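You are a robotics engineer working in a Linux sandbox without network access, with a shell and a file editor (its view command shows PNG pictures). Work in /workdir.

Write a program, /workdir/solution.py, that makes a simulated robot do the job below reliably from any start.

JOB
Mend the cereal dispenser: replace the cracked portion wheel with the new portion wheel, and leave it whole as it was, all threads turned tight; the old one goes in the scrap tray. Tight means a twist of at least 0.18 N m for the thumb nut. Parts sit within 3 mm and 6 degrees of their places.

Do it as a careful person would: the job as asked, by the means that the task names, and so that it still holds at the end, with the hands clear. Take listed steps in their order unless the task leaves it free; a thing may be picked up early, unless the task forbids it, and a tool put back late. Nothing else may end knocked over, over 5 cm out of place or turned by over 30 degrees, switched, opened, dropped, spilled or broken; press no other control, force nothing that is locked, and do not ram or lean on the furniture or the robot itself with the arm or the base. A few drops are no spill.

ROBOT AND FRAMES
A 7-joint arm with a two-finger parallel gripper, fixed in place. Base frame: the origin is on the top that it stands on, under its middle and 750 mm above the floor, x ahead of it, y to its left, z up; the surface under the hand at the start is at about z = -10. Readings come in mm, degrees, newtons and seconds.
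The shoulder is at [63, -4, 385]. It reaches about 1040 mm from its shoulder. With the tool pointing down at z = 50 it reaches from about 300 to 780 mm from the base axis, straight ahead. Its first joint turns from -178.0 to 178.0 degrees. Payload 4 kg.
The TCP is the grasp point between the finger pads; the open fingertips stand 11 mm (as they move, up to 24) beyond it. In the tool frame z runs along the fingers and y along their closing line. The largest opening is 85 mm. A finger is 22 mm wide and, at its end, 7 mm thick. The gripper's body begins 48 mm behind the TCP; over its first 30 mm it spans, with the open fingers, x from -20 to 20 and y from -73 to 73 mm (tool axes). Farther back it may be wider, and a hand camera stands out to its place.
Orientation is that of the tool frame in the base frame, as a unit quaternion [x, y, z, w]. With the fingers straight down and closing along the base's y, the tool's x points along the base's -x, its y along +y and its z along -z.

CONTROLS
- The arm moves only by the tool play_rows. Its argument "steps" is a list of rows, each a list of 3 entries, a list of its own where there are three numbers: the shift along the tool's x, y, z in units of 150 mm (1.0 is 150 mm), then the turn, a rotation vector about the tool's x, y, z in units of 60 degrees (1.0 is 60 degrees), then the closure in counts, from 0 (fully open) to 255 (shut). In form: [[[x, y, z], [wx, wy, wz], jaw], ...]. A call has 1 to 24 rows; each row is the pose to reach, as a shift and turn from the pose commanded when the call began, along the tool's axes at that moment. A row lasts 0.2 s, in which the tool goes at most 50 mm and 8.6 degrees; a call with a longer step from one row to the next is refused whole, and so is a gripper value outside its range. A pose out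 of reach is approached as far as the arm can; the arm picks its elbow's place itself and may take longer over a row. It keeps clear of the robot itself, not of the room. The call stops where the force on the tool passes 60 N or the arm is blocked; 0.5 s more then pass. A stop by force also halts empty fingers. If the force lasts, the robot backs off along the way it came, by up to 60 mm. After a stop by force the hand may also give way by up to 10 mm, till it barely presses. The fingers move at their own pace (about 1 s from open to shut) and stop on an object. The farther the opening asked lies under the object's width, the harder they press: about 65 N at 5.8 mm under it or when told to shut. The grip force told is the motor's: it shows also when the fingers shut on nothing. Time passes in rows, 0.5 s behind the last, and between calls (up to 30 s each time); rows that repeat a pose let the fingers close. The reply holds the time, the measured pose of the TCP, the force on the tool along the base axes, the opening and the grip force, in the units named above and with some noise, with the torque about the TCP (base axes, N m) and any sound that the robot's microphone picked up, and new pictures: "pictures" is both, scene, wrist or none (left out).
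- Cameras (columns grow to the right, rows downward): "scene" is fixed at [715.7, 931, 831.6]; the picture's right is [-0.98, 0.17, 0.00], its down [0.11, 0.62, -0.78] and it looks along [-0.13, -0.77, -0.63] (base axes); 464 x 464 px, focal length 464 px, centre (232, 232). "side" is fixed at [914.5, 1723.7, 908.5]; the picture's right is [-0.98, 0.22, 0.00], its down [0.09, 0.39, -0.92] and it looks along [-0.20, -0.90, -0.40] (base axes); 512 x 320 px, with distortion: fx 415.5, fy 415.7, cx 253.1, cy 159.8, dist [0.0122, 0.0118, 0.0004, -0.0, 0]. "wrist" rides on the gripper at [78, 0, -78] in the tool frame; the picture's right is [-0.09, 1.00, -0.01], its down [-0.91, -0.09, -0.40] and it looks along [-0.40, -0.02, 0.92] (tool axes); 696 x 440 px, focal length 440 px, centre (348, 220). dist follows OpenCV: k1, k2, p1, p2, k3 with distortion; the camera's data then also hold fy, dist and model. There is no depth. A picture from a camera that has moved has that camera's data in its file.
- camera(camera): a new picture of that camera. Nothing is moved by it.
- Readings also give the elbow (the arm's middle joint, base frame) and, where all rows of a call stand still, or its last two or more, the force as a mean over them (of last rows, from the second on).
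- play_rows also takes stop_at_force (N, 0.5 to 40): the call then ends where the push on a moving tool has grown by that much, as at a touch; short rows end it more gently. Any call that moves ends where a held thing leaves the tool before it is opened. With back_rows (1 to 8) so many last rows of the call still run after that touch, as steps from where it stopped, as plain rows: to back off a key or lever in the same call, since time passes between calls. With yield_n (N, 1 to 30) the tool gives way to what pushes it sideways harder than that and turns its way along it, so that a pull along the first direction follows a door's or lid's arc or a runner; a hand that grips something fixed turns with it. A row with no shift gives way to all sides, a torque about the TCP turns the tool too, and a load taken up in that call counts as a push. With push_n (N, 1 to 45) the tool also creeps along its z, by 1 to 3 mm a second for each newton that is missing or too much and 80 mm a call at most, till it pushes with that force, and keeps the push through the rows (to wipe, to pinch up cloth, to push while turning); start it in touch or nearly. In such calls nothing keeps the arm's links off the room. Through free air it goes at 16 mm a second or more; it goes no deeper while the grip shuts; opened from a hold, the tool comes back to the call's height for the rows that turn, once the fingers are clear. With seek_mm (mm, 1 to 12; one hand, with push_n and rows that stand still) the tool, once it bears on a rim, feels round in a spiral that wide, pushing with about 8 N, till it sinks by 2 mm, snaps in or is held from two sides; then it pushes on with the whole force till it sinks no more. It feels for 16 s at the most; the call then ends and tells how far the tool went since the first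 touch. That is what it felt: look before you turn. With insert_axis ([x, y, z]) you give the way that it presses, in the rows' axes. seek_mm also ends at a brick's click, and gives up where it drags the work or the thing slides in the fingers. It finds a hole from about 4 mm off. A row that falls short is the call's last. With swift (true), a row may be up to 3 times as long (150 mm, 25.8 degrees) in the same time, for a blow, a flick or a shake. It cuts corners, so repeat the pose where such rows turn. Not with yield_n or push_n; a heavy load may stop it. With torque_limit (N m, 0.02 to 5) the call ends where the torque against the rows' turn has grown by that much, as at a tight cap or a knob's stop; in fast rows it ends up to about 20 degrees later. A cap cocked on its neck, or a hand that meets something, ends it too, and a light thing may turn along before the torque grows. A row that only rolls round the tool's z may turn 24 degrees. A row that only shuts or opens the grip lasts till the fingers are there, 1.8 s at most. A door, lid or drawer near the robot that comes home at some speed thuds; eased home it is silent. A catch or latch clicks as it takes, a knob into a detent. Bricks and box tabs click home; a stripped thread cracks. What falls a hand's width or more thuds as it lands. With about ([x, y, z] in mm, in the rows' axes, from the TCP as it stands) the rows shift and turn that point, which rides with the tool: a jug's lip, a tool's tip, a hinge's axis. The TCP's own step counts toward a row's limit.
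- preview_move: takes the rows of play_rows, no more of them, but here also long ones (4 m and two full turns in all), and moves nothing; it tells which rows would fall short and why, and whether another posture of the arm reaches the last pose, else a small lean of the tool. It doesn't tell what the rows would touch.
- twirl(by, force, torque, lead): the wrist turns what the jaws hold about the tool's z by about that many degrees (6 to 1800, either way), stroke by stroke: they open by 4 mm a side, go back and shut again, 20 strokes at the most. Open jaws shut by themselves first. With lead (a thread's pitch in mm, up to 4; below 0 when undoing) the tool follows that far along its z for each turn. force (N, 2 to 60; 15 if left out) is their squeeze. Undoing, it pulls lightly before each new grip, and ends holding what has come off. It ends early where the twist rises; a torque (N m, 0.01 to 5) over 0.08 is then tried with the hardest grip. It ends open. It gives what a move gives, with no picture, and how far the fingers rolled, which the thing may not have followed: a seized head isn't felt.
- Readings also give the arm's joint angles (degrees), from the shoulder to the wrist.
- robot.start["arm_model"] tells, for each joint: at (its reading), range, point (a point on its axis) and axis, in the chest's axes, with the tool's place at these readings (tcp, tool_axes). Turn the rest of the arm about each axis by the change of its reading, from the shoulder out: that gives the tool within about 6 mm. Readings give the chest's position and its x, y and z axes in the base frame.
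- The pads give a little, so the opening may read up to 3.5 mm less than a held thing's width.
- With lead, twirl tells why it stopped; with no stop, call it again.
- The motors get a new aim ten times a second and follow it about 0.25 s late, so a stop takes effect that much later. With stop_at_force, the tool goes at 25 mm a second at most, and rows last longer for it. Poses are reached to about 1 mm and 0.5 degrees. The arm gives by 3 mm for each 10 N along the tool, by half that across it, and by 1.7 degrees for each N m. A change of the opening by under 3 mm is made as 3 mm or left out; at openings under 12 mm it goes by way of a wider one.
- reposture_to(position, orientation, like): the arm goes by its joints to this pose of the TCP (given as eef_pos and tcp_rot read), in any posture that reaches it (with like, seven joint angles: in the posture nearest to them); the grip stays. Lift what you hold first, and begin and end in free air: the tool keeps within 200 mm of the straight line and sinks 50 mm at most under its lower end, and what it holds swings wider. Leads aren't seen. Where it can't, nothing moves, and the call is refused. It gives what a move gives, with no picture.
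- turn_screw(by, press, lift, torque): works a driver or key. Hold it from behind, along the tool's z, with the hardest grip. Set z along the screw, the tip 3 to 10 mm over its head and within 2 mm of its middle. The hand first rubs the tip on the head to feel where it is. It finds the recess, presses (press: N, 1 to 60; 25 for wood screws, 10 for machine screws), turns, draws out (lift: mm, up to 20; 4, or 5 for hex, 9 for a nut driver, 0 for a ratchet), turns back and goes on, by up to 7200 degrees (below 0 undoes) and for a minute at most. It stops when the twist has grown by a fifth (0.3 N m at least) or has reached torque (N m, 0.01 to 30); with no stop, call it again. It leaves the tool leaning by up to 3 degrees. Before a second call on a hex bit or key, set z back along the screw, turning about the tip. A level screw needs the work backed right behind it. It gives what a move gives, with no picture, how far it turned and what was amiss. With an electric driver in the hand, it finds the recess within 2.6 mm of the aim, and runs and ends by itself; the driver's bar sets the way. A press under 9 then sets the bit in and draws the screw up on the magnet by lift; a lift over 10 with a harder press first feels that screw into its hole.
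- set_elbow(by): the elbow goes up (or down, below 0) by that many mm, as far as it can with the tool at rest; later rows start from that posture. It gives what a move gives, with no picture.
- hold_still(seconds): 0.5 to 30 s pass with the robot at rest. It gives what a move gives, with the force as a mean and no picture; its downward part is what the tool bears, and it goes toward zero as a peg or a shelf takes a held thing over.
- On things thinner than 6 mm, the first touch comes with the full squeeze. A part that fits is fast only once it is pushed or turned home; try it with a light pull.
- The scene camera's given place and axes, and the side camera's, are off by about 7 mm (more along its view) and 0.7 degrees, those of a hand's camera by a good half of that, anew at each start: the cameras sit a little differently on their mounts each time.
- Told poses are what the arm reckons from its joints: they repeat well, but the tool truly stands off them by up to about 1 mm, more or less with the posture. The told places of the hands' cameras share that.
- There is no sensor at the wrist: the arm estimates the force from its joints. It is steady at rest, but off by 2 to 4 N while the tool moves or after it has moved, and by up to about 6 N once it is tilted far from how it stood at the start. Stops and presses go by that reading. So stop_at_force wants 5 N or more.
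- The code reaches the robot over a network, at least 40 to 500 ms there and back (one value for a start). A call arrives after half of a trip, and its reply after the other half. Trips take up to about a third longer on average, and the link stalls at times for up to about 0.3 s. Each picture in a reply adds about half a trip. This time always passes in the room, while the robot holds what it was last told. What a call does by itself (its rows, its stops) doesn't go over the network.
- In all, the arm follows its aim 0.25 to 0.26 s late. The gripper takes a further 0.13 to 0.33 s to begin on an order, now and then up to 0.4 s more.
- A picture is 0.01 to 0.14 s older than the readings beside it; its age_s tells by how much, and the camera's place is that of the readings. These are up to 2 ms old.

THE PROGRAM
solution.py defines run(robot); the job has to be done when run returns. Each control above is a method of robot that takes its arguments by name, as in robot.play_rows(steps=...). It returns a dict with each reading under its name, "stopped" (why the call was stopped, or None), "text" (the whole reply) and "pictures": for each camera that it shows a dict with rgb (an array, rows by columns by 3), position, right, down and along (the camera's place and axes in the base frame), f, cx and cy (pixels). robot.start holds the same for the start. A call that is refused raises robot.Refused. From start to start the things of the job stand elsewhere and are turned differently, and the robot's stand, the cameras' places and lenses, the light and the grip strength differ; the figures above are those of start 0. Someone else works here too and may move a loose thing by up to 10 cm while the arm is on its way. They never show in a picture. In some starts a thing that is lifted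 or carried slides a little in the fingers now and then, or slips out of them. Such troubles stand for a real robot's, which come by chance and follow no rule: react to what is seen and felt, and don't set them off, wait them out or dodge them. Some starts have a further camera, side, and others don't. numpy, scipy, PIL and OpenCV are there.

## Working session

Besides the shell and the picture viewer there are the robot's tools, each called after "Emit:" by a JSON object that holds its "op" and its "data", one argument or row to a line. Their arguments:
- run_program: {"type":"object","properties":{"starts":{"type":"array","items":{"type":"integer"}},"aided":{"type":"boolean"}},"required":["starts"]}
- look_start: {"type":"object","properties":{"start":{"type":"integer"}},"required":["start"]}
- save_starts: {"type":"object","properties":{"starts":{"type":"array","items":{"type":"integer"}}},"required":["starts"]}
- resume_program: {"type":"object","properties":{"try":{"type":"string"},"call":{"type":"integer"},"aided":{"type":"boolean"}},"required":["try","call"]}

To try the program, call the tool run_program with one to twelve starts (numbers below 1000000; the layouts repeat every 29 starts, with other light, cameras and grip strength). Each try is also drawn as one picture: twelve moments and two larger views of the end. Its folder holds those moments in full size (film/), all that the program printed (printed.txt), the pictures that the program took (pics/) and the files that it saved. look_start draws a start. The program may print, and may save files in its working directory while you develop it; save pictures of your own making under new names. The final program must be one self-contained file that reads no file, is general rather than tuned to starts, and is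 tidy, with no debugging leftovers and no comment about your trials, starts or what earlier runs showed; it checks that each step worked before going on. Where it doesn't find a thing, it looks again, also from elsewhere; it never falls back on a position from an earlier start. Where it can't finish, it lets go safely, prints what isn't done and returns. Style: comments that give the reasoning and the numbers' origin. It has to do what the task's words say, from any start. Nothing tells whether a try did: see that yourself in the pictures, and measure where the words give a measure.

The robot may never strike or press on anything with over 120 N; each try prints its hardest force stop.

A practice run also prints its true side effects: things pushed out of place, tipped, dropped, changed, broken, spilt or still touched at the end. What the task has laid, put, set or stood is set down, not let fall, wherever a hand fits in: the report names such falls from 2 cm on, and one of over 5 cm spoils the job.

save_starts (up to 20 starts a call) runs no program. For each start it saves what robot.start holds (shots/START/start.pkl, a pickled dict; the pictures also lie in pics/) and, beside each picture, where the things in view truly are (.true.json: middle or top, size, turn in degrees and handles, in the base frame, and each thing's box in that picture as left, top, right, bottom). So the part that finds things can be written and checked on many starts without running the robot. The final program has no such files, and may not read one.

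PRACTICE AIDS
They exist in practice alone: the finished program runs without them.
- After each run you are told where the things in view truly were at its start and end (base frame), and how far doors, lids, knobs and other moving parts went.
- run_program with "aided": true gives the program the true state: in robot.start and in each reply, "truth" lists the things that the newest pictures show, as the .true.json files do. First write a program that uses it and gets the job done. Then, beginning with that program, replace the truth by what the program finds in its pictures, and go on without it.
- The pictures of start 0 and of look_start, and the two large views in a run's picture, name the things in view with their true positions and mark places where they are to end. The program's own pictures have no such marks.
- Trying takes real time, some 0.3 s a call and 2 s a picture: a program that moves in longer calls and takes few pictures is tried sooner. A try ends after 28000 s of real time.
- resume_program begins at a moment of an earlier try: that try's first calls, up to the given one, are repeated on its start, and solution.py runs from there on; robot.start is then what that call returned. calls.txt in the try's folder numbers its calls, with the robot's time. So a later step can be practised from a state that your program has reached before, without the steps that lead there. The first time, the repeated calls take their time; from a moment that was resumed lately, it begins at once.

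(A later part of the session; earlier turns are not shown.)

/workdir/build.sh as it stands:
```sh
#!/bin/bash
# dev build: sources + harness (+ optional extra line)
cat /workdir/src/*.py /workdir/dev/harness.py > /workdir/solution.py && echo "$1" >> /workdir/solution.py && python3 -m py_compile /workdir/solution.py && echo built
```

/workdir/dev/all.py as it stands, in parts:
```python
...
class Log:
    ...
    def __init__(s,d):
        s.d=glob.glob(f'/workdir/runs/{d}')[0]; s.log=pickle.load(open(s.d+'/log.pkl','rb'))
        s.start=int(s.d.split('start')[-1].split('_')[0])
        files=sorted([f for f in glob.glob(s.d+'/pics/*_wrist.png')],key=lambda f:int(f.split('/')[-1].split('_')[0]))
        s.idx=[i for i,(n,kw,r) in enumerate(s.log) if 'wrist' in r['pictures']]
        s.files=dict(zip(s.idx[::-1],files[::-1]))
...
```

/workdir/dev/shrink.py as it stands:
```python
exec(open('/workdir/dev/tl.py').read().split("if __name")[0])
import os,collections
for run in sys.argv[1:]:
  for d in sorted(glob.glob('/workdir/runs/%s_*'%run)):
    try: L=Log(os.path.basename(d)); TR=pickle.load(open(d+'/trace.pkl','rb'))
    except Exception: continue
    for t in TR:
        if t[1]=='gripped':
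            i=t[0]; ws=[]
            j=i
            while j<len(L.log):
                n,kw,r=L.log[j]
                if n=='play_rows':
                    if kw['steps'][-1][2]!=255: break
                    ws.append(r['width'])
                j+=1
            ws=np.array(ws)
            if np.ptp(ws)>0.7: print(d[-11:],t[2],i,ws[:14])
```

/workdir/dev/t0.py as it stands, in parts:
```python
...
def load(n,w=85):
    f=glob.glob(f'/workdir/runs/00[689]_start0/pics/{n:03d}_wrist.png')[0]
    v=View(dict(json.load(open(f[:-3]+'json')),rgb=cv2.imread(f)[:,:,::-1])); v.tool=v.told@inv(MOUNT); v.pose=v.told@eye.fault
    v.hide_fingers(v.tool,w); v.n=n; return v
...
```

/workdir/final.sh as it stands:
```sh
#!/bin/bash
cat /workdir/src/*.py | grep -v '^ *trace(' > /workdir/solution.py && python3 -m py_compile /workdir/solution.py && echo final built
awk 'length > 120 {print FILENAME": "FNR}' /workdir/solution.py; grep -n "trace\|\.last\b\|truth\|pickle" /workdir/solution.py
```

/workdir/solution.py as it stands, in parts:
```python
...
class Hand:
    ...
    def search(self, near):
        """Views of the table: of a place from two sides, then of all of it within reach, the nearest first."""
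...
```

```bash
cd /workdir && grep "blocked" runs/027_start56/printed.txt runs/027_start64/printed.txt runs/018_start39/printed.txt | cut -c1-170 | head -8; python3 - <<'E'
import pickle
L=pickle.load(open('/workdir/runs/039_start56/log.pkl','rb'))
print(L[11][2]['text'][:700])
import numpy as np
print(np.round([np.r_[np.array(a)*150,np.array(b)*60] for a,b,_ in L[11][1]['steps']],1))
print([ (j['range']) for j in L[0][2]['arm_model']['joints']] if 'joints' in L[0][2]['arm_model'] else L[0][2]['arm_model'].keys())
E
cat > /tmp/j2.py <<'E'
import glob,pickle,numpy as np
np.set_printoptions(linewidth=170,suppress=True)
J=[];
for d in sorted(glob.glob('/workdir/runs/026*')+glob.glob('/workdir/runs/03[0179]*')):
    L=pickle.load(open(d+'/log.pkl','rb')); j=np.array([r['joint angles'] for _,_,r in L if 'joint angles' in r]); J.append((j.min(0),j.max(0)))
J=np.array(J); print(J[:,0].min(0),np.median(J[:,0],0)); print(J[:,1].max(0),np.median(J[:,1],0))
E
python3 /tmp/j2.py
```

```text
runs/027_start56/printed.txt:   [11] t=17 STOP stopped in row 10: the arm was blocked (arm near the robot's body); the commanded pose is 
runs/027_start64/printed.txt:   [208] t=517 STOP stopped in row 1: the arm was blocked; the commanded pose is now the measured one
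runs/018_start39/printed.txt:   [89] t=191 STOP stopped in row 7: the arm was blocked; the commanded pose is now the measured one
runs/018_start39/printed.txt:<run_path>.Trouble: the arm did not arrive: stopped in row 7: the arm was blocked; the commanded pose is now the measured one
time: 16.8
eef_pos: [284.5, 317.8, 346.8]
tcp_rot: [0.993, 0.071, 0.069, 0.062]
force: [0.8, 0.8, -2.0]
torque: [-0.09, -0.08, -0.15]
width: 85.1
grasp_force: 0.0
joint angles: [81.0, 16.1, 23.2, 101.2, 4.8, 65.3, -52.3]
elbow: [84.0, 116.0, 787.9]
joints allow a turn about the tool's z of: [10.0, -240.0]
chest position: [0.1, 0.0, 384.8]
chest axes: [[1.0, 0.0, 0.0], [0.0, 1.0, 0.0], [0.0, 0.0, 1.0]]
stops so far: 1
stopped in row 10: the arm was blocked (arm near the robot's body); the commanded pose is now the measured one
[[ -8.6  -1.3   2.9  -0.2   4.   -6. ]
 [-17.3  -2.5   5.8  -0.7   8.  -12. ]
 [-26.   -3.4   8.7  -1.8  12.  -18. ]
 [-34.7  -4.1  11.6  -3.2  15.8 -23.9]
 [-43.4  -4.5  14.6  -5.1  19.6 -29.8]
 [-52.1  -4.8  17.5  -7.4  23.3 -35.5]
 [-60.9  -4.8  20.5 -10.1  26.9 -41.2]
 [-69.6  -4.6  23.4 -13.3  30.2 -46.8]
 [-78.4  -4.2  26.3 -16.9  33.4 -52.2]
 [-87.1  -3.6  29.3 -20.9  36.3 -57.5]
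 [-87.1  -3.6  29.3 -20.9  36.3 -57.5]]
dict_keys(['at', 'range', 'point', 'axis', 'slides', 'tcp', 'tool_axes'])
[-169.7  -46.4 -112.9   18.   -63.3  -21.2 -175.4] [ -44.65    7.3   -77.1    46.7   -57.8     1.95 -134.95]
[172.   90.2 175.3 143.5  97.5 108.  152.1] [ 71.7   74.6   70.75 128.75  68.65  95.8  133.5 ]
```

```bash
cd /workdir && python3 - <<'E'
import glob,pickle,numpy as np
v=[]
for d in sorted(glob.glob('/workdir/runs/026*')+glob.glob('/workdir/runs/03[0179]*')):
    L=pickle.load(open(d+'/log.pkl','rb')); e=np.array([r['elbow'] for _,_,r in L if 'elbow' in r]); F=np.array([np.linalg.norm(r['force']) for _,_,r in L if 'force' in r]); v.append((e[:,2].min(),F.max()))
v=np.array(v); print('elbow z min',np.sort(v[:,0])[:5],'force max',np.sort(v[:,1])[-5:].round())
E
./final.sh; python3 - <<'E'
import ast,re
src=open('/workdir/solution.py').read(); t=ast.parse(src)
names=[n.name for n in ast.walk(t) if isinstance(n,(ast.FunctionDef,ast.ClassDef))]+[a.asname or a.name for n in ast.walk(t) if isinstance(n,(ast.Import,ast.ImportFrom)) for a in n.names]+re.findall(r'\b[A-Z][A-Z_]{2,}\b',src)
print('unused:',[n for n in set(names) if len(re.findall(r'\b'+n+r'\b',src))<2])
for f in ast.walk(t):
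    if isinstance(f,ast.FunctionDef):
        st={n.id for n in ast.walk(f) if isinstance(n,ast.Name) and isinstance(n.ctx,ast.Store)}|{a.arg for a in f.args.args}; ld={n.id for n in ast.walk(f) if isinstance(n,ast.Name) and isinstance(n.ctx,ast.Load)}
        if st-ld-{'_','self'}: print(f.name,st-ld-{'_','self'})
print([l.strip() for l in src.split('\n') if re.search(r'\b(trial|trials|starts|runs?|tried|test|debug|earlier)\b',l)])
E
```

```text
elbow z min [389.1 435.1 443.  451.9 461. ] force max [19. 19. 19. 20. 20.]
final built
unused: ['MORPH_GRADIENT', 'RETR_EXTERNAL', 'MORPH_OPEN', 'CHAIN_APPROX_NONE', 'INTER_LINEAR']
['"""A rectangle that runs outward along the heading angle."""', "# Where the wall is seen edge on, within 7 degrees, a band's two rims run together.", "places = grid((300, 0), 850, 10)  # of these, the ones within the arm's reach are tried", 'A part is far more likely to stand than to lie askew, so two views are tried for that first.', 'Where it catches on a rim, it is lifted, measured again and tried a little to one side.', '# What runs free on the spindle may spin as the pads leave it. It is turned back where it sits.', 'LENGTH = 8.0  # how far the nut runs on it', '"""Starts the held nut on its thread, runs it down and tightens it."""', '# A fast stroke runs on after its stop, so the grip is light: the pads slip before the thread strips.', 'def run(robot):']
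```

Emit:
{"op": "run_program", "data": {
  "starts": [97,98,99,100,101,102,103,104,105,106,107,108]
}}

```text
start 97: the program ran to its end; ended at 687 s after 340 calls; force stops 0; side effects: none; picture: runs/040_start97/film.png
truly, at the start (base frame, mm): portion wheel middle [400.0, 62.0, 23.0], turned -95.0 degrees; baffle plate middle [573.0, 111.0, 122.0], turned -145.0 degrees; cereal stirrer middle [560.0, 113.0, 148.0], turned -145.0 degrees; cereal hopper middle [568.0, 118.0, 171.0], turned -145.0 degrees; hopper lid middle [568.0, 118.0, 234.0], turned -145.0 degrees; thumb nut middle [568.0, 118.0, 166.0], turned -145.0 degrees; cracked portion wheel middle [568.0, 118.0, 112.0], turned -145.0 degrees; scrap top [436.0, -149.0, 1.0], turned -158.0 degrees
truly, at the end (base frame, mm): portion wheel middle [569.0, 118.0, 112.0], turned -146.0 degrees; baffle plate middle [574.0, 112.0, 122.0], turned -145.0 degrees; cereal stirrer middle [560.0, 113.0, 148.0], turned -146.0 degrees; cereal hopper middle [569.0, 119.0, 171.0], turned -145.0 degrees; hopper lid middle [568.0, 119.0, 234.0], turned -147.0 degrees; thumb nut middle [568.0, 118.0, 166.0], turned -129.0 degrees; cracked portion wheel middle [437.0, -148.0, 27.0], turned 81.0 degrees; scrap top [436.0, -149.0, 1.0], turned -158.0 degrees; scrap tray middle [436.0, -149.0, 13.0], turned -158.0 degrees; cross divider middle [82.0, -269.0, 27.0], turned 159.0 degrees; cross divider middle [61.0, -323.0, 27.0], turned 159.0 degrees
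The dispenser is mended, and the cracked wheel is in the scrap tray.

start 98: the program ran to its end; ended at 1461 s after 528 calls; force stops 0; side effects: none; picture: runs/040_start98/film.png
truly, at the start (base frame, mm): portion wheel middle [556.0, -211.0, 22.0], turned 178.0 degrees; baffle plate middle [476.0, -37.0, 118.0], turned -34.0 degrees; cereal stirrer middle [479.0, -49.0, 144.0], turned -34.0 degrees; cereal hopper middle [471.0, -44.0, 166.0], turned -34.0 degrees; hopper lid middle [471.0, -44.0, 228.0], turned -34.0 degrees; thumb nut middle [471.0, -44.0, 161.0], turned -34.0 degrees; cracked portion wheel middle [471.0, -44.0, 109.0], turned -34.0 degrees; scrap top [750.0, -94.0, 1.0], turned -22.0 degrees
truly, at the end (base frame, mm): portion wheel middle [472.0, -44.0, 109.0], turned 145.0 degrees; baffle plate middle [476.0, -36.0, 118.0], turned -34.0 degrees; cereal stirrer middle [679.0, 72.0, 7.0], turned 70.0 degrees; cereal hopper middle [349.0, -232.0, 50.0], turned 7.0 degrees; hopper lid middle [621.0, 215.0, 13.0], turned -44.0 degrees; thumb nut middle [380.0, 113.0, 5.0], turned -40.0 degrees; cracked portion wheel middle [751.0, -96.0, 26.0], turned -88.0 degrees; scrap top [750.0, -94.0, 1.0], turned -22.0 degrees
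Could not put on the stirrer: the arm did not arrive: stopped in row 6: the held thing left the tool; the commanded pose is now the measured one.
Could not put on the stirrer: the stirrer does not go onto its seat.
Could not put on the stirrer: the stirrer is nowhere to be seen.
Could not put on the stirrer: the stirrer is nowhere to be seen.
Could not put on the stirrer: the stirrer is nowhere to be seen.
Giving up. Not done: put on the stirrer; put on the thumb nut; put on the hopper; put on the lid; leave the cracked wheel in the tray.

start 99: the program ran to its end; ended at 712 s after 321 calls; force stops 0; side effects: none; picture: runs/040_start99/film.png
truly, at the start (base frame, mm): portion wheel middle [458.0, 218.0, 17.0], turned 60.0 degrees; baffle plate middle [604.0, 324.0, 117.0], turned -129.0 degrees; cereal stirrer middle [591.0, 322.0, 143.0], turned -129.0 degrees; cereal hopper middle [598.0, 330.0, 166.0], turned -129.0 degrees; hopper lid middle [598.0, 330.0, 230.0], turned -129.0 degrees; thumb nut middle [598.0, 330.0, 161.0], turned -129.0 degrees; cracked portion wheel middle [598.0, 330.0, 107.0], turned -129.0 degrees; scrap top [621.0, -2.0, -5.0], turned -159.0 degrees
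truly, at the end (base frame, mm): portion wheel middle [598.0, 330.0, 107.0], turned -9.0 degrees; baffle plate middle [606.0, 325.0, 117.0], turned -129.0 degrees; cereal stirrer middle [591.0, 322.0, 143.0], turned -129.0 degrees; cereal hopper middle [599.0, 331.0, 166.0], turned -129.0 degrees; hopper lid middle [598.0, 330.0, 230.0], turned -129.0 degrees; thumb nut middle [598.0, 330.0, 161.0], turned -90.0 degrees; cracked portion wheel middle [623.0, -3.0, 21.0], turned 99.0 degrees; scrap top [621.0, -2.0, -5.0], turned -159.0 degrees; scrap tray middle [621.0, -2.0, 5.0], turned -159.0 degrees; handle board middle [281.0, -223.0, 62.0], turned -140.0 degrees
The dispenser is mended, and the cracked wheel is in the scrap tray.

start 100: the program ran to its end; ended at 661 s after 312 calls; force stops 0; side effects: none; picture: runs/040_start100/film.png
truly, at the start (base frame, mm): portion wheel middle [224.0, 444.0, 19.0], turned -116.0 degrees; baffle plate middle [197.0, 632.0, 119.0], turned -85.0 degrees; cereal stirrer middle [190.0, 621.0, 145.0], turned -85.0 degrees; cereal hopper middle [189.0, 631.0, 168.0], turned -85.0 degrees; hopper lid middle [189.0, 631.0, 232.0], turned -85.0 degrees; thumb nut middle [189.0, 631.0, 163.0], turned -85.0 degrees; cracked portion wheel middle [189.0, 631.0, 109.0], turned -85.0 degrees; scrap top [462.0, 374.0, -3.0], turned -69.0 degrees
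truly, at the end (base frame, mm): portion wheel middle [188.0, 631.0, 109.0], turned -147.0 degrees; baffle plate middle [197.0, 633.0, 119.0], turned -85.0 degrees; cereal stirrer middle [190.0, 621.0, 145.0], turned -85.0 degrees; cereal hopper middle [189.0, 632.0, 168.0], turned -83.0 degrees; hopper lid middle [189.0, 632.0, 232.0], turned -92.0 degrees; thumb nut middle [189.0, 631.0, 163.0], turned -174.0 degrees; cracked portion wheel middle [462.0, 372.0, 23.0], turned 152.0 degrees; scrap top [462.0, 374.0, -3.0], turned -69.0 degrees; scrap tray middle [462.0, 374.0, 8.0], turned -69.0 degrees; cross divider middle [309.0, 83.0, 20.0], turned -144.0 degrees; handle board middle [371.0, -4.0, 63.0], turned -144.0 degrees; cross divider middle [340.0, 39.0, 20.0], turned -144.0 degrees; divider rest middle [340.0, 39.0, 3.0], turned -144.0 degrees
The dispenser is mended, and the cracked wheel is in the scrap tray.

start 101: the program ran to its end; ended at 686 s after 329 calls; force stops 0; side effects: none; picture: runs/040_start101/film.png
truly, at the start (base frame, mm): portion wheel middle [311.0, 150.0, 19.0], turned 58.0 degrees; baffle plate middle [489.0, 285.0, 117.0], turned -133.0 degrees; cereal stirrer middle [477.0, 284.0, 142.0], turned -133.0 degrees; cereal hopper middle [483.0, 291.0, 164.0], turned -133.0 degrees; hopper lid middle [483.0, 291.0, 227.0], turned -133.0 degrees; thumb nut middle [483.0, 291.0, 160.0], turned -133.0 degrees; cracked portion wheel middle [483.0, 291.0, 107.0], turned -133.0 degrees; scrap top [367.0, -99.0, -2.0], turned -154.0 degrees
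truly, at the end (base frame, mm): portion wheel middle [484.0, 291.0, 107.0], turned 48.0 degrees; baffle plate middle [489.0, 286.0, 117.0], turned -134.0 degrees; cereal stirrer middle [477.0, 284.0, 142.0], turned -133.0 degrees; cereal hopper middle [483.0, 292.0, 164.0], turned -134.0 degrees; hopper lid middle [483.0, 291.0, 227.0], turned -134.0 degrees; thumb nut middle [483.0, 291.0, 160.0], turned 161.0 degrees; cracked portion wheel middle [368.0, -96.0, 24.0], turned 82.0 degrees; scrap top [367.0, -99.0, -2.0], turned -154.0 degrees; handle board middle [151.0, -236.0, 67.0], turned -144.0 degrees; scrap tray middle [367.0, -99.0, 10.0], turned -154.0 degrees; cross divider middle [118.0, -191.0, 22.0], turned -144.0 degrees; divider rest middle [118.0, -191.0, 5.0], turned -144.0 degrees; cross divider middle [86.0, -146.0, 22.0], turned -144.0 degrees
The dispenser is mended, and the cracked wheel is in the scrap tray.

start 102: the program ran to its end; ended at 882 s after 294 calls; force stops 0; side effects: none; picture: runs/040_start102/film.png
truly, at the start (base frame, mm): portion wheel middle [445.0, -99.0, 16.0], turned -71.0 degrees; baffle plate middle [557.0, 80.0, 111.0], turned -147.0 degrees; cereal stirrer middle [544.0, 82.0, 136.0], turned -147.0 degrees; cereal hopper middle [552.0, 87.0, 158.0], turned -147.0 degrees; hopper lid middle [552.0, 87.0, 219.0], turned -147.0 degrees; thumb nut middle [552.0, 87.0, 153.0], turned -147.0 degrees; cracked portion wheel middle [552.0, 87.0, 101.0], turned -147.0 degrees; scrap top [337.0, -232.0, -5.0], turned -125.0 degrees; scrap tray middle [337.0, -232.0, 6.0], turned -125.0 degrees
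truly, at the end (base frame, mm): 
Could not take off the stirrer: the arm did not arrive: stopped in row 9: the held thing left the tool; the commanded pose is now the measured one.
Could not take off the stirrer: the stirrer is nowhere to be seen.
Could not take off the stirrer: the stirrer is nowhere to be seen.
Could not take off the stirrer: the stirrer is nowhere to be seen.
Could not take off the stirrer: the stirrer is nowhere to be seen.
Giving up. Not done: take off the stirrer; take off the baffle plate; note how the old wheel sits; scrap the cracked wheel; put on the new wheel; put on the baffle plate; put on the stirrer; put on the thumb nut; put on the hopper; put on the lid; leave the cracked wheel in the tray.

start 103: the program ran to its end; ended at 677 s after 329 calls; force stops 0; side effects: none; picture: runs/040_start103/film.png
truly, at the start (base frame, mm): portion wheel middle [403.0, 501.0, 26.0], turned 26.0 degrees; baffle plate middle [225.0, 423.0, 127.0], turned 52.0 degrees; cereal stirrer middle [238.0, 426.0, 153.0], turned 52.0 degrees; cereal hopper middle [231.0, 418.0, 176.0], turned 52.0 degrees; hopper lid middle [231.0, 418.0, 241.0], turned 52.0 degrees; thumb nut middle [231.0, 418.0, 172.0], turned 52.0 degrees; cracked portion wheel middle [231.0, 418.0, 117.0], turned 52.0 degrees; scrap top [305.0, 648.0, 4.0], turned 85.0 degrees; leaflet middle [-137.0, 298.0, 127.0], turned 56.0 degrees
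truly, at the end (base frame, mm): portion wheel middle [231.0, 418.0, 117.0], turned -9.0 degrees; baffle plate middle [225.0, 424.0, 127.0], turned 52.0 degrees; cereal stirrer middle [238.0, 426.0, 153.0], turned 51.0 degrees; cereal hopper middle [232.0, 418.0, 176.0], turned 52.0 degrees; hopper lid middle [231.0, 418.0, 241.0], turned 52.0 degrees; thumb nut middle [231.0, 418.0, 172.0], turned 156.0 degrees; cracked portion wheel middle [307.0, 647.0, 30.0], turned 60.0 degrees; scrap top [306.0, 648.0, 4.0], turned 85.0 degrees; scrap tray middle [306.0, 648.0, 15.0], turned 85.0 degrees
The dispenser is mended, and the cracked wheel is in the scrap tray.

start 104: the program ran to its end; ended at 753 s after 355 calls; force stops 0; side effects: none; picture: runs/040_start104/film.png
truly, at the start (base frame, mm): portion wheel middle [435.0, 255.0, 24.0], turned -121.0 degrees; baffle plate middle [630.0, 256.0, 124.0], turned -135.0 degrees; cereal stirrer middle [617.0, 255.0, 150.0], turned -135.0 degrees; cereal hopper middle [624.0, 262.0, 173.0], turned -135.0 degrees; hopper lid middle [624.0, 262.0, 237.0], turned -135.0 degrees; thumb nut middle [624.0, 262.0, 169.0], turned -135.0 degrees; cracked portion wheel middle [624.0, 262.0, 114.0], turned -135.0 degrees; scrap top [543.0, 114.0, 5.0], turned 47.0 degrees
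truly, at the end (base frame, mm): portion wheel middle [624.0, 262.0, 114.0], turned -135.0 degrees; baffle plate middle [630.0, 256.0, 124.0], turned -135.0 degrees; cereal stirrer middle [617.0, 254.0, 150.0], turned -135.0 degrees; cereal hopper middle [624.0, 262.0, 173.0], turned -135.0 degrees; hopper lid middle [625.0, 262.0, 237.0], turned -135.0 degrees; thumb nut middle [624.0, 262.0, 169.0], turned 149.0 degrees; cracked portion wheel middle [543.0, 111.0, 31.0], turned 155.0 degrees; scrap top [543.0, 114.0, 5.0], turned 47.0 degrees; scrap tray middle [542.0, 114.0, 16.0], turned 47.0 degrees; cross divider middle [261.0, -205.0, 28.0], turned 175.0 degrees
The dispenser is mended, and the cracked wheel is in the scrap tray.

start 105: the program ran to its end; ended at 743 s after 336 calls; force stops 0; side effects: none; picture: runs/040_start105/film.png
truly, at the start (base frame, mm): portion wheel middle [366.0, 166.0, 20.0], turned -173.0 degrees; baffle plate middle [528.0, 312.0, 113.0], turned -128.0 degrees; cereal stirrer middle [516.0, 309.0, 137.0], turned -128.0 degrees; cereal hopper middle [522.0, 317.0, 158.0], turned -128.0 degrees; hopper lid middle [522.0, 317.0, 218.0], turned -128.0 degrees; thumb nut middle [522.0, 317.0, 154.0], turned -128.0 degrees; cracked portion wheel middle [522.0, 317.0, 104.0], turned -128.0 degrees; scrap top [486.0, 32.0, 0.0], turned -123.0 degrees
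truly, at the end (base frame, mm): portion wheel middle [522.0, 317.0, 104.0], turned 173.0 degrees; baffle plate middle [529.0, 312.0, 113.0], turned -128.0 degrees; cereal stirrer middle [516.0, 309.0, 137.0], turned -129.0 degrees; cereal hopper middle [522.0, 317.0, 158.0], turned -128.0 degrees; hopper lid middle [522.0, 317.0, 218.0], turned -128.0 degrees; thumb nut middle [522.0, 317.0, 154.0], turned 161.0 degrees; cracked portion wheel middle [487.0, 32.0, 24.0], turned 101.0 degrees; scrap top [486.0, 32.0, 0.0], turned -123.0 degrees; scrap tray middle [486.0, 32.0, 10.0], turned -123.0 degrees; handle board middle [237.0, -297.0, 73.0], turned -161.0 degrees; cross divider middle [198.0, -186.0, 26.0], turned -161.0 degrees; cross divider middle [218.0, -242.0, 26.0], turned -161.0 degrees; divider rest middle [218.0, -242.0, 8.0], turned -161.0 degrees
The dispenser is mended, and the cracked wheel is in the scrap tray.

start 106: the program ran to its end; ended at 774 s after 390 calls; force stops 0; side effects: none; picture: runs/040_start106/film.png
truly, at the start (base frame, mm): portion wheel middle [490.0, 117.0, 17.0], turned -88.0 degrees; baffle plate middle [616.0, 238.0, 115.0], turned -136.0 degrees; cereal stirrer middle [603.0, 237.0, 140.0], turned -136.0 degrees; cereal hopper middle [610.0, 244.0, 162.0], turned -136.0 degrees; hopper lid middle [610.0, 244.0, 225.0], turned -136.0 degrees; thumb nut middle [610.0, 244.0, 158.0], turned -136.0 degrees; cracked portion wheel middle [610.0, 244.0, 105.0], turned -136.0 degrees; scrap top [595.0, -44.0, -5.0], turned -156.0 degrees
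truly, at the end (base frame, mm): portion wheel middle [610.0, 244.0, 105.0], turned -140.0 degrees; baffle plate middle [617.0, 238.0, 115.0], turned -136.0 degrees; cereal stirrer middle [603.0, 237.0, 140.0], turned -138.0 degrees; cereal hopper middle [611.0, 245.0, 162.0], turned -136.0 degrees; hopper lid middle [611.0, 244.0, 225.0], turned -136.0 degrees; thumb nut middle [610.0, 244.0, 158.0], turned -3.0 degrees; cracked portion wheel middle [596.0, -44.0, 20.0], turned 98.0 degrees; scrap top [595.0, -44.0, -5.0], turned -156.0 degrees; scrap tray middle [595.0, -44.0, 5.0], turned -156.0 degrees
The dispenser is mended, and the cracked wheel is in the scrap tray.

start 107: the program ran to its end; ended at 686 s after 329 calls; force stops 0; side effects: none; picture: runs/040_start107/film.png
truly, at the start (base frame, mm): portion wheel middle [506.0, 63.0, 20.0], turned 64.0 degrees; baffle plate middle [532.0, 242.0, 113.0], turned -129.0 degrees; cereal stirrer middle [520.0, 240.0, 137.0], turned -129.0 degrees; cereal hopper middle [526.0, 247.0, 158.0], turned -129.0 degrees; hopper lid middle [526.0, 247.0, 217.0], turned -129.0 degrees; thumb nut middle [526.0, 247.0, 154.0], turned -129.0 degrees; cracked portion wheel middle [526.0, 247.0, 103.0], turned -129.0 degrees; scrap top [457.0, -111.0, 0.0], turned -107.0 degrees; scrap tray middle [457.0, -111.0, 12.0], turned -107.0 degrees
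truly, at the end (base frame, mm): portion wheel middle [526.0, 247.0, 103.0], turned 50.0 degrees; baffle plate middle [532.0, 243.0, 113.0], turned -128.0 degrees; cereal stirrer middle [520.0, 239.0, 137.0], turned -128.0 degrees; cereal hopper middle [526.0, 248.0, 158.0], turned -129.0 degrees; hopper lid middle [526.0, 248.0, 217.0], turned -129.0 degrees; thumb nut middle [526.0, 247.0, 154.0], turned -51.0 degrees; cracked portion wheel middle [456.0, -113.0, 24.0], turned 90.0 degrees; scrap top [457.0, -111.0, 0.0], turned -107.0 degrees; scrap tray middle [457.0, -111.0, 12.0], turned -107.0 degrees
The dispenser is mended, and the cracked wheel is in the scrap tray.

start 108: the program ran to its end; ended at 614 s after 318 calls; force stops 0; side effects: none; picture: runs/040_start108/film.png
truly, at the start (base frame, mm): portion wheel middle [267.0, -318.0, 19.0], turned -32.0 degrees; baffle plate middle [402.0, -297.0, 114.0], turned 169.0 degrees; cereal stirrer middle [394.0, -288.0, 139.0], turned 169.0 degrees; cereal hopper middle [403.0, -290.0, 161.0], turned 169.0 degrees; hopper lid middle [403.0, -290.0, 221.0], turned 169.0 degrees; thumb nut middle [403.0, -290.0, 156.0], turned 169.0 degrees; cracked portion wheel middle [403.0, -290.0, 105.0], turned 169.0 degrees; scrap top [100.0, -261.0, -1.0], turned 142.0 degrees
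truly, at the end (base frame, mm): portion wheel middle [403.0, -290.0, 105.0], turned -70.0 degrees; baffle plate middle [403.0, -298.0, 114.0], turned 169.0 degrees; cereal stirrer middle [394.0, -288.0, 139.0], turned 169.0 degrees; cereal hopper middle [404.0, -290.0, 161.0], turned 168.0 degrees; hopper lid middle [404.0, -291.0, 221.0], turned 169.0 degrees; thumb nut middle [403.0, -290.0, 156.0], turned 150.0 degrees; cracked portion wheel middle [100.0, -260.0, 24.0], turned 39.0 degrees; scrap top [100.0, -261.0, -1.0], turned 142.0 degrees; scrap tray middle [100.0, -261.0, 11.0], turned 142.0 degrees; handle board middle [-223.0, -315.0, 69.0], turned -175.0 degrees; cross divider middle [-228.0, -258.0, 24.0], turned -175.0 degrees; divider rest middle [-228.0, -258.0, 6.0], turned -175.0 degrees
The dispenser is mended, and the cracked wheel is in the scrap tray.
```

```bash
cd /workdir && ls runs/040_start98 runs/040_start98/pics | head -20 | tr '\n' ' '; grep -n -B4 -A2 "left the" runs/040_start98/calls.txt runs/040_start102/calls.txt | cut -c1-200 | head -30; head -3 runs/040_start98/calls.txt; ls runs/040_start98/pics/*.png | sed 's/.*\///; s/_wrist.png//' | tr '\n' ' '; echo; ls runs/040_start102/pics/*.png | sed 's/.*\///; s/_wrist.png//' | tr '\n' ' '
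```

```text
runs/040_start98: calls.txt film film.png pics printed.txt solution.py  runs/040_start98/pics: 000_scene.json 000_scene.png 000_side.json 000_side.png 000_wrist.json 000_wrist.png 005_wrist.json 005_wrist.png 007_wrist.json 007_wrist.png 010_wrist.json 1 0.9 s play_rows
2 2.4 s play_rows
3 5.4 s play_rows
000_scene.png 000_side.png 000 005 007 010 012 015 017 020 022 056 059 062 065 166 169 171 174 176 193 196 199 205 213 215 218 223 231 233 236 246 249 251 254 257 261 265 269 280 285 290 300 304 307 318 322 325 331 337 342 350 353 355 357 359 361 364 366 368 370 372 376 378 381 383 387 389 393 395 400 403 406 408 410 413 415 417 419 421 423 426 428 430 433 436 438 441 444 447 449 451 453 455 457 459 461 464 466 469 471 474 476 480 482 486 488 490 495 498 501 503 505 507 509 511 514 516 518 520 522 524 527 530 533 535 538 540 542 544 546 548 550 552 556 558 561 563 566 568 570 572 574 579 581 583 587 
000_scene.png 000_side.png 000 005 007 010 012 015 017 020 022 056 058 061 064 160 163 166 168 170 173 175 177 181 183 187 189 191 194 196 198 200 203 206 209 212 214 216 218 221 223 225 227 230 233 235 238 241 243 246 249 253 256 258 260 263 265 267 269 272 274 276 278 280 284 287 289 291 293 297 300 302 304 306 309 311 313 315 317 319 322 325 328 330 333 336 338 340 342 
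```

View /workdir/runs/040_start102/film.png

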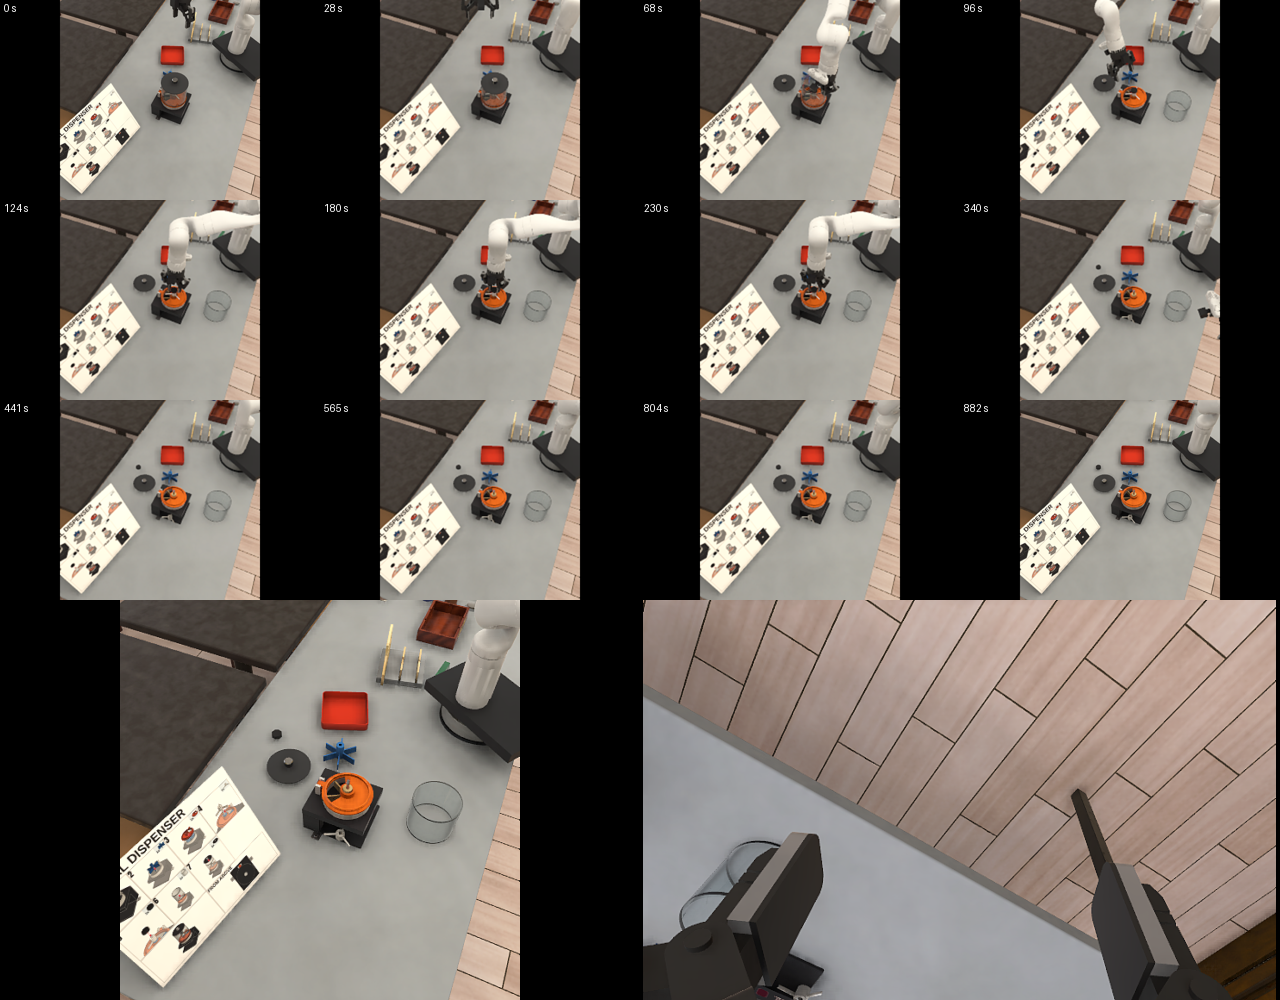

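```bash
cd /workdir && cp solution.py final_v1.py && ./build.sh "
def _once(self, name, step):
    try: step(); return True
    except Trouble as t:
        print(name, str(t)[:70]); trace('trouble', str(t)); self.hand.recover()
        for tw in (90, 0, -90): self.hand.look_at(self.arm.pose[:2, 3] if tw == 90 else np.array(TAP.truth['cereal stirrer']['centre'][:2]), 0, 330, tw)
        print(TAP.truth['cereal stirrer']); raise SystemError
Repair.persist = _once
"
```

```text
built
```

Emit:
{"op": "run_program", "data": {
  "starts": [98,102],
  "aided": true
}}

```text
start 98: the program ran to its end; ended at 377 s after 156 calls; force stops 0; side effects: none; picture: runs/041_start98/film.png
truly, at the start (base frame, mm): portion wheel middle [556.0, -211.0, 22.0], turned 178.0 degrees; baffle plate middle [476.0, -37.0, 118.0], turned -34.0 degrees; cereal stirrer middle [479.0, -49.0, 144.0], turned -34.0 degrees; cereal hopper middle [471.0, -44.0, 166.0], turned -34.0 degrees; hopper lid middle [471.0, -44.0, 228.0], turned -34.0 degrees; thumb nut middle [471.0, -44.0, 161.0], turned -34.0 degrees; cracked portion wheel middle [471.0, -44.0, 109.0], turned -34.0 degrees; scrap top [750.0, -94.0, 1.0], turned -22.0 degrees
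truly, at the end (base frame, mm): portion wheel middle [556.0, -211.0, 22.0], turned 178.0 degrees; baffle plate middle [536.0, -377.0, 7.0], turned -70.0 degrees; cereal stirrer middle [673.0, -288.0, 7.0], turned -45.0 degrees; cereal hopper middle [349.0, -232.0, 50.0], turned 7.0 degrees; hopper lid middle [620.0, 215.0, 13.0], turned -54.0 degrees; thumb nut middle [381.0, 115.0, 5.0], turned -40.0 degrees; cracked portion wheel middle [471.0, -44.0, 109.0], turned -32.0 degrees; scrap top [750.0, -94.0, 1.0], turned -22.0 degrees; scrap tray middle [750.0, -94.0, 12.0], turned -22.0 degrees; cross divider middle [1028.0, -424.0, 24.0], turned -34.0 degrees
scrap the cracked wheel the cracked wheel is not between the fingers
{'name': 'cereal stirrer', 'centre': [673.0, -288.0, 7.0], 'size': [65.0, 75.0, 19.0], 'yaw': -45.0, 'tilt': 0, 'foot_top_z': [-3.0, 16.0]}
CRASH SystemError
real 359 s, cpu 14, calls 156

start 102: the program ran to its end; ended at 663 s after 340 calls; force stops 0; side effects: none; picture: runs/041_start102/film.png
truly, at the start (base frame, mm): portion wheel middle [445.0, -99.0, 16.0], turned -71.0 degrees; baffle plate middle [557.0, 80.0, 111.0], turned -147.0 degrees; cereal stirrer middle [544.0, 82.0, 136.0], turned -147.0 degrees; cereal hopper middle [552.0, 87.0, 158.0], turned -147.0 degrees; hopper lid middle [552.0, 87.0, 219.0], turned -147.0 degrees; thumb nut middle [552.0, 87.0, 153.0], turned -147.0 degrees; cracked portion wheel middle [552.0, 87.0, 101.0], turned -147.0 degrees; scrap top [337.0, -232.0, -5.0], turned -125.0 degrees; scrap tray middle [337.0, -232.0, 6.0], turned -125.0 degrees
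truly, at the end (base frame, mm): portion wheel middle [552.0, 88.0, 101.0], turned -145.0 degrees; baffle plate middle [556.0, 81.0, 111.0], turned -147.0 degrees; cereal stirrer middle [544.0, 82.0, 136.0], turned -148.0 degrees; cereal hopper middle [552.0, 88.0, 158.0], turned -147.0 degrees; hopper lid middle [551.0, 88.0, 219.0], turned -147.0 degrees; thumb nut middle [552.0, 87.0, 153.0], turned -72.0 degrees; cracked portion wheel middle [335.0, -235.0, 20.0], turned 80.0 degrees; scrap top [338.0, -232.0, -5.0], turned -125.0 degrees; scrap tray middle [338.0, -232.0, 6.0], turned -125.0 degrees
The dispenser is mended, and the cracked wheel is in the scrap tray.
real 623 s, cpu 16, calls 340
```

```bash
cd /workdir && python3 dev/tl.py 041_start98 138 148 | cut -c1-170; python3 dev/shrink.py 031 037 039 041; awk 'NR>=118 && NR<=130' runs/040_start102/calls.txt | tr '\n' ';'; grep -c . runs/040_start98/calls.txt;  awk 'NR>=205 && NR<=235' runs/040_start98/calls.txt | tr '\n' ';'
```

```text
041_start98 [ 0.96 -2.99]
138 t333 16 500.6 -80.8 210.9 tw33 w 85.1 g0 F1 -0 -1 Tz 0.11 
139 PIC 172_ 
    139 walk cup (471.8 -43.1 83.4 y-33.9 t0.0)
    139 calibrate [0.75 0.91 0.82 0.93 0.86 0.72 0.79 0.78 0.79 0.97 0.84 0.77 0.87]
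    139 centre [471.9  -43.07] 0.965 -3.66 (-0.0 2.6 -0.0 y-0.2 t0.1)
    139 yaws cracked wheel [25.22 25.21 25.25 25.21]
140 t339 16 747.0 34.0 298.8 tw79 w 85.1 g0 F-0 1 0 Tz 0.04 
141 PIC 175_ 
142 t345 18 471.9 -42.9 197.5 tw1 w 45.1 g0 F2 -0 1 Tz 0.0 
    142 hover cracked wheel 0
143 t347 3 471.6 -43.7 165.9 tw1 w 45.1 g0 F2 -0 0 Tz 0.07 
144 t349 7 stop_a=7.0 472.4 -43.0 137.7 tw1 w 45.1 g0 F0 -0 -0 Tz 0.02 
145 t351 1 472.3 -43.0 137.6 tw1 w 23.1 g49 F0 -0 -0 Tz 0.03 
    145 gripped cracked wheel (471.9 -42.9 83.2 y25.2 t0.0)
146 t354 20 stop_a=25 472.0 -43.1 178.2 tw1 w 7.3 g50 F1 1 0 Tz -0.24 row 10: the held thing left t cracked port 471 -44 foot 84 y-32 t0
    146 trouble the cracked wheel is not between the fingers
147 t355 1 472.1 -43.1 178.2 tw1 w 7.3 g4 F1 0 0 Tz -0.09 
148 t357 1 472.1 -43.1 178.1 tw1 w 10.3 g0 F1 0 0 Tz -0.08 
031_start85 new wheel 185 [23.1 23.1 23.1 23.1 23.1 22.4]
031_start94 new wheel 180 [24.5 24.5 23.2 23.2 23.2 23.2]
7_start5008 baffle plate 127 [35.6 35.6  0.   0. ]
7_start5014 stirrer 211 [23.2 23.2 23.2 23.2 22.4 22.4 22.4 22.4]
7_start5035 stirrer 122 [22. 22.  0.  0.]
7_start5035 baffle plate 152 [35.7  7.2]
7_start5042 lid 22 [25.3 25.3 20.5]
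7_start5042 new wheel 189 [23.7 23.7 22.8 22.8 22.8 22.8]
7_start5042 baffle plate 206 [37.5 37.5  0.   0. ]
7_start5049 stirrer 121 [22.8 22.8 22.8 22. ]
7_start5049 cracked wheel 156 [22.8 22.  22.  22.  22.  22.  22. ]
7_start5049 stirrer 209 [22.8 22.8 22.8 22.8 22. ]
039_start39 cracked wheel 159 [22.8 22.8  0.   0. ]
039_start48 cracked wheel 164 [23.5 23.5  0.   0. ]
039_start56 cracked wheel 158 [24.1 24.1  0.   0. ]
039_start77 cracked wheel 168 [23.8 23.8  0.   0. ]
039_start77 cracked wheel 200 [23.8 23.8 23.  23.  23.  23.  22.7]
041_start98 cracked wheel 145 [23.1  7.3]
118 257.8 s play_rows;119 259.0 s play_rows;120 260.4 s play_rows;121 262.4 s play_rows;122 264.8 s play_rows;123 267.1 s play_rows;124 267.9 s play_rows;125 269.4 s play_rows;126 270.8 s play_rows;127 273.8 s play_rows;128 278.8 s play_rows;129 278.9 s camera;130 283.8 s play_rows;528
205 473.8 s play_rows;206 474.1 s camera;207 479.4 s play_rows;208 481.9 s play_rows;209 482.2 s camera;210 487.9 s play_rows;211 488.2 s camera;212 491.9 s play_rows;213 492.2 s camera;214 493.8 s play_rows;215 495.5 s play_rows;216 495.8 s camera;217 498.1 s play_rows;218 499.3 s play_rows;219 504.4 s play_rows;220 504.8 s camera;221 506.6 s play_rows;222 507.9 s play_rows;223 509.4 s play_rows;224 509.7 s camera;225 511.2 s play_rows;226 513.5 s play_rows;227 514.8 s play_rows;228 515.1 s camera;229 518.0 s play_rows;230 519.2 s play_rows;231 521.6 s play_rows;232 522.9 s play_rows;233 525.5 s play_rows;234 526.9 s play_rows;235 529.2 s play_rows;
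```

```bash
cd /workdir && python3 - <<'E'
import cv2,numpy as np
ims=[]
for d,n in (('98',251),('98',254),('98',257),('98',261),('98',265),('102',163),('102',166),('102',160),('98',353)):
    im=cv2.imread(f'runs/040_start{d}/pics/{n:03d}_wrist.png'); im=cv2.resize(im,None,fx=.66,fy=.66,interpolation=cv2.INTER_AREA); cv2.putText(im,f'{d}/{n}',(5,18),0,.6,(0,255,255),2); ims.append(im)
cv2.imwrite('v/m.png',np.vstack([np.hstack(ims[i:i+3]) for i in (0,3,6)]))
E
```

```text
(no output)
```

View /workdir/v/m.png

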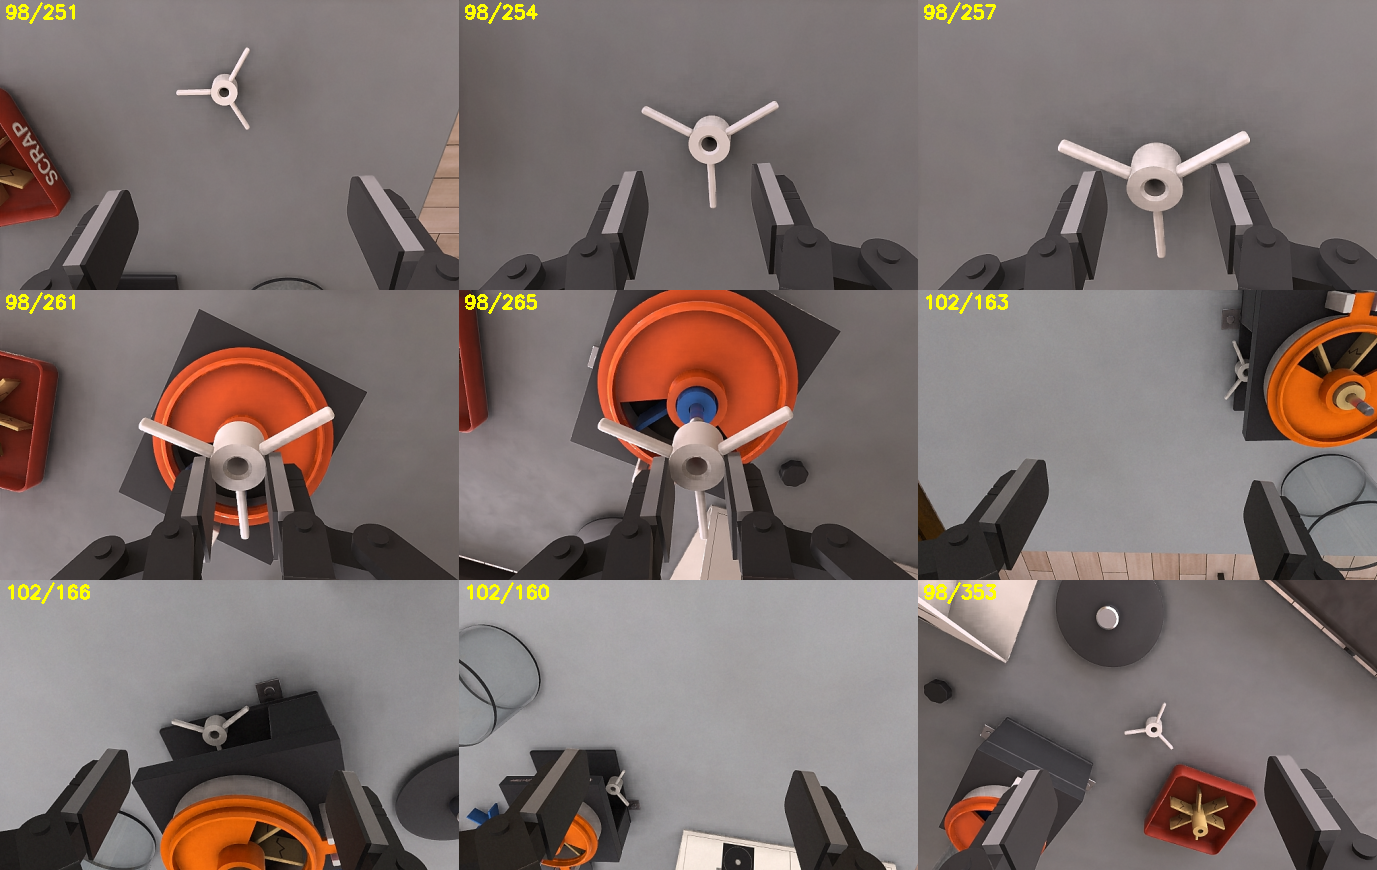

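```bash
cd /workdir && cp -r src src_v2 && python3 - <<'E'
import pickle,cv2,numpy as np,glob
st=pickle.load(open('shots/0/start.pkl','rb')); m=st['arm_model']; print(m['range']); print(np.round(m['point'])); print(np.round(m['axis'],2), m['at'])
fs=sorted(glob.glob('runs/040_start102/film/*')); print([f.split('/')[-1] for f in fs][:8])
ims=[]
for s in (0,3,7,13):
    im=cv2.imread(f'shots/{s}/pics/000_side.png'); ims.append(im)
cv2.imwrite('v/m.png',cv2.resize(np.vstack([np.hstack(ims[:2]),np.hstack(ims[2:])]),None,fx=1.3,fy=1.3,interpolation=cv2.INTER_CUBIC))
E
```

```text
[[-175.0, 175.0], [-126.0, 126.0], [-175.0, 175.0], [2.0, 145.0], [-175.0, 175.0], [-117.0, 117.0], [-175.0, 175.0]]
[[  60.    0. -128.]
 [  63.   -4.    0.]
 [ 138.   40.  192.]
 [ 204.   95.  384.]
 [ 348.  241.  342.]
 [ 422.  313.  321.]
 [ 422.  313.  154.]]
[[ 0.    0.    1.  ]
 [-0.57  0.82  0.  ]
 [-0.34 -0.24 -0.91]
 [-0.68  0.73  0.06]
 [-0.71 -0.68  0.2 ]
 [-0.69  0.72  0.  ]
 [-0.   -0.    1.  ]] [35.06, 24.37, -8.78, 77.43, 3.64, 78.43, 136.23]
['00_0s.png', '01_28s.png', '02_68s.png', '03_96s.png', '04_124s.png', '05_180s.png', '06_230s.png', '07_340s.png']
```

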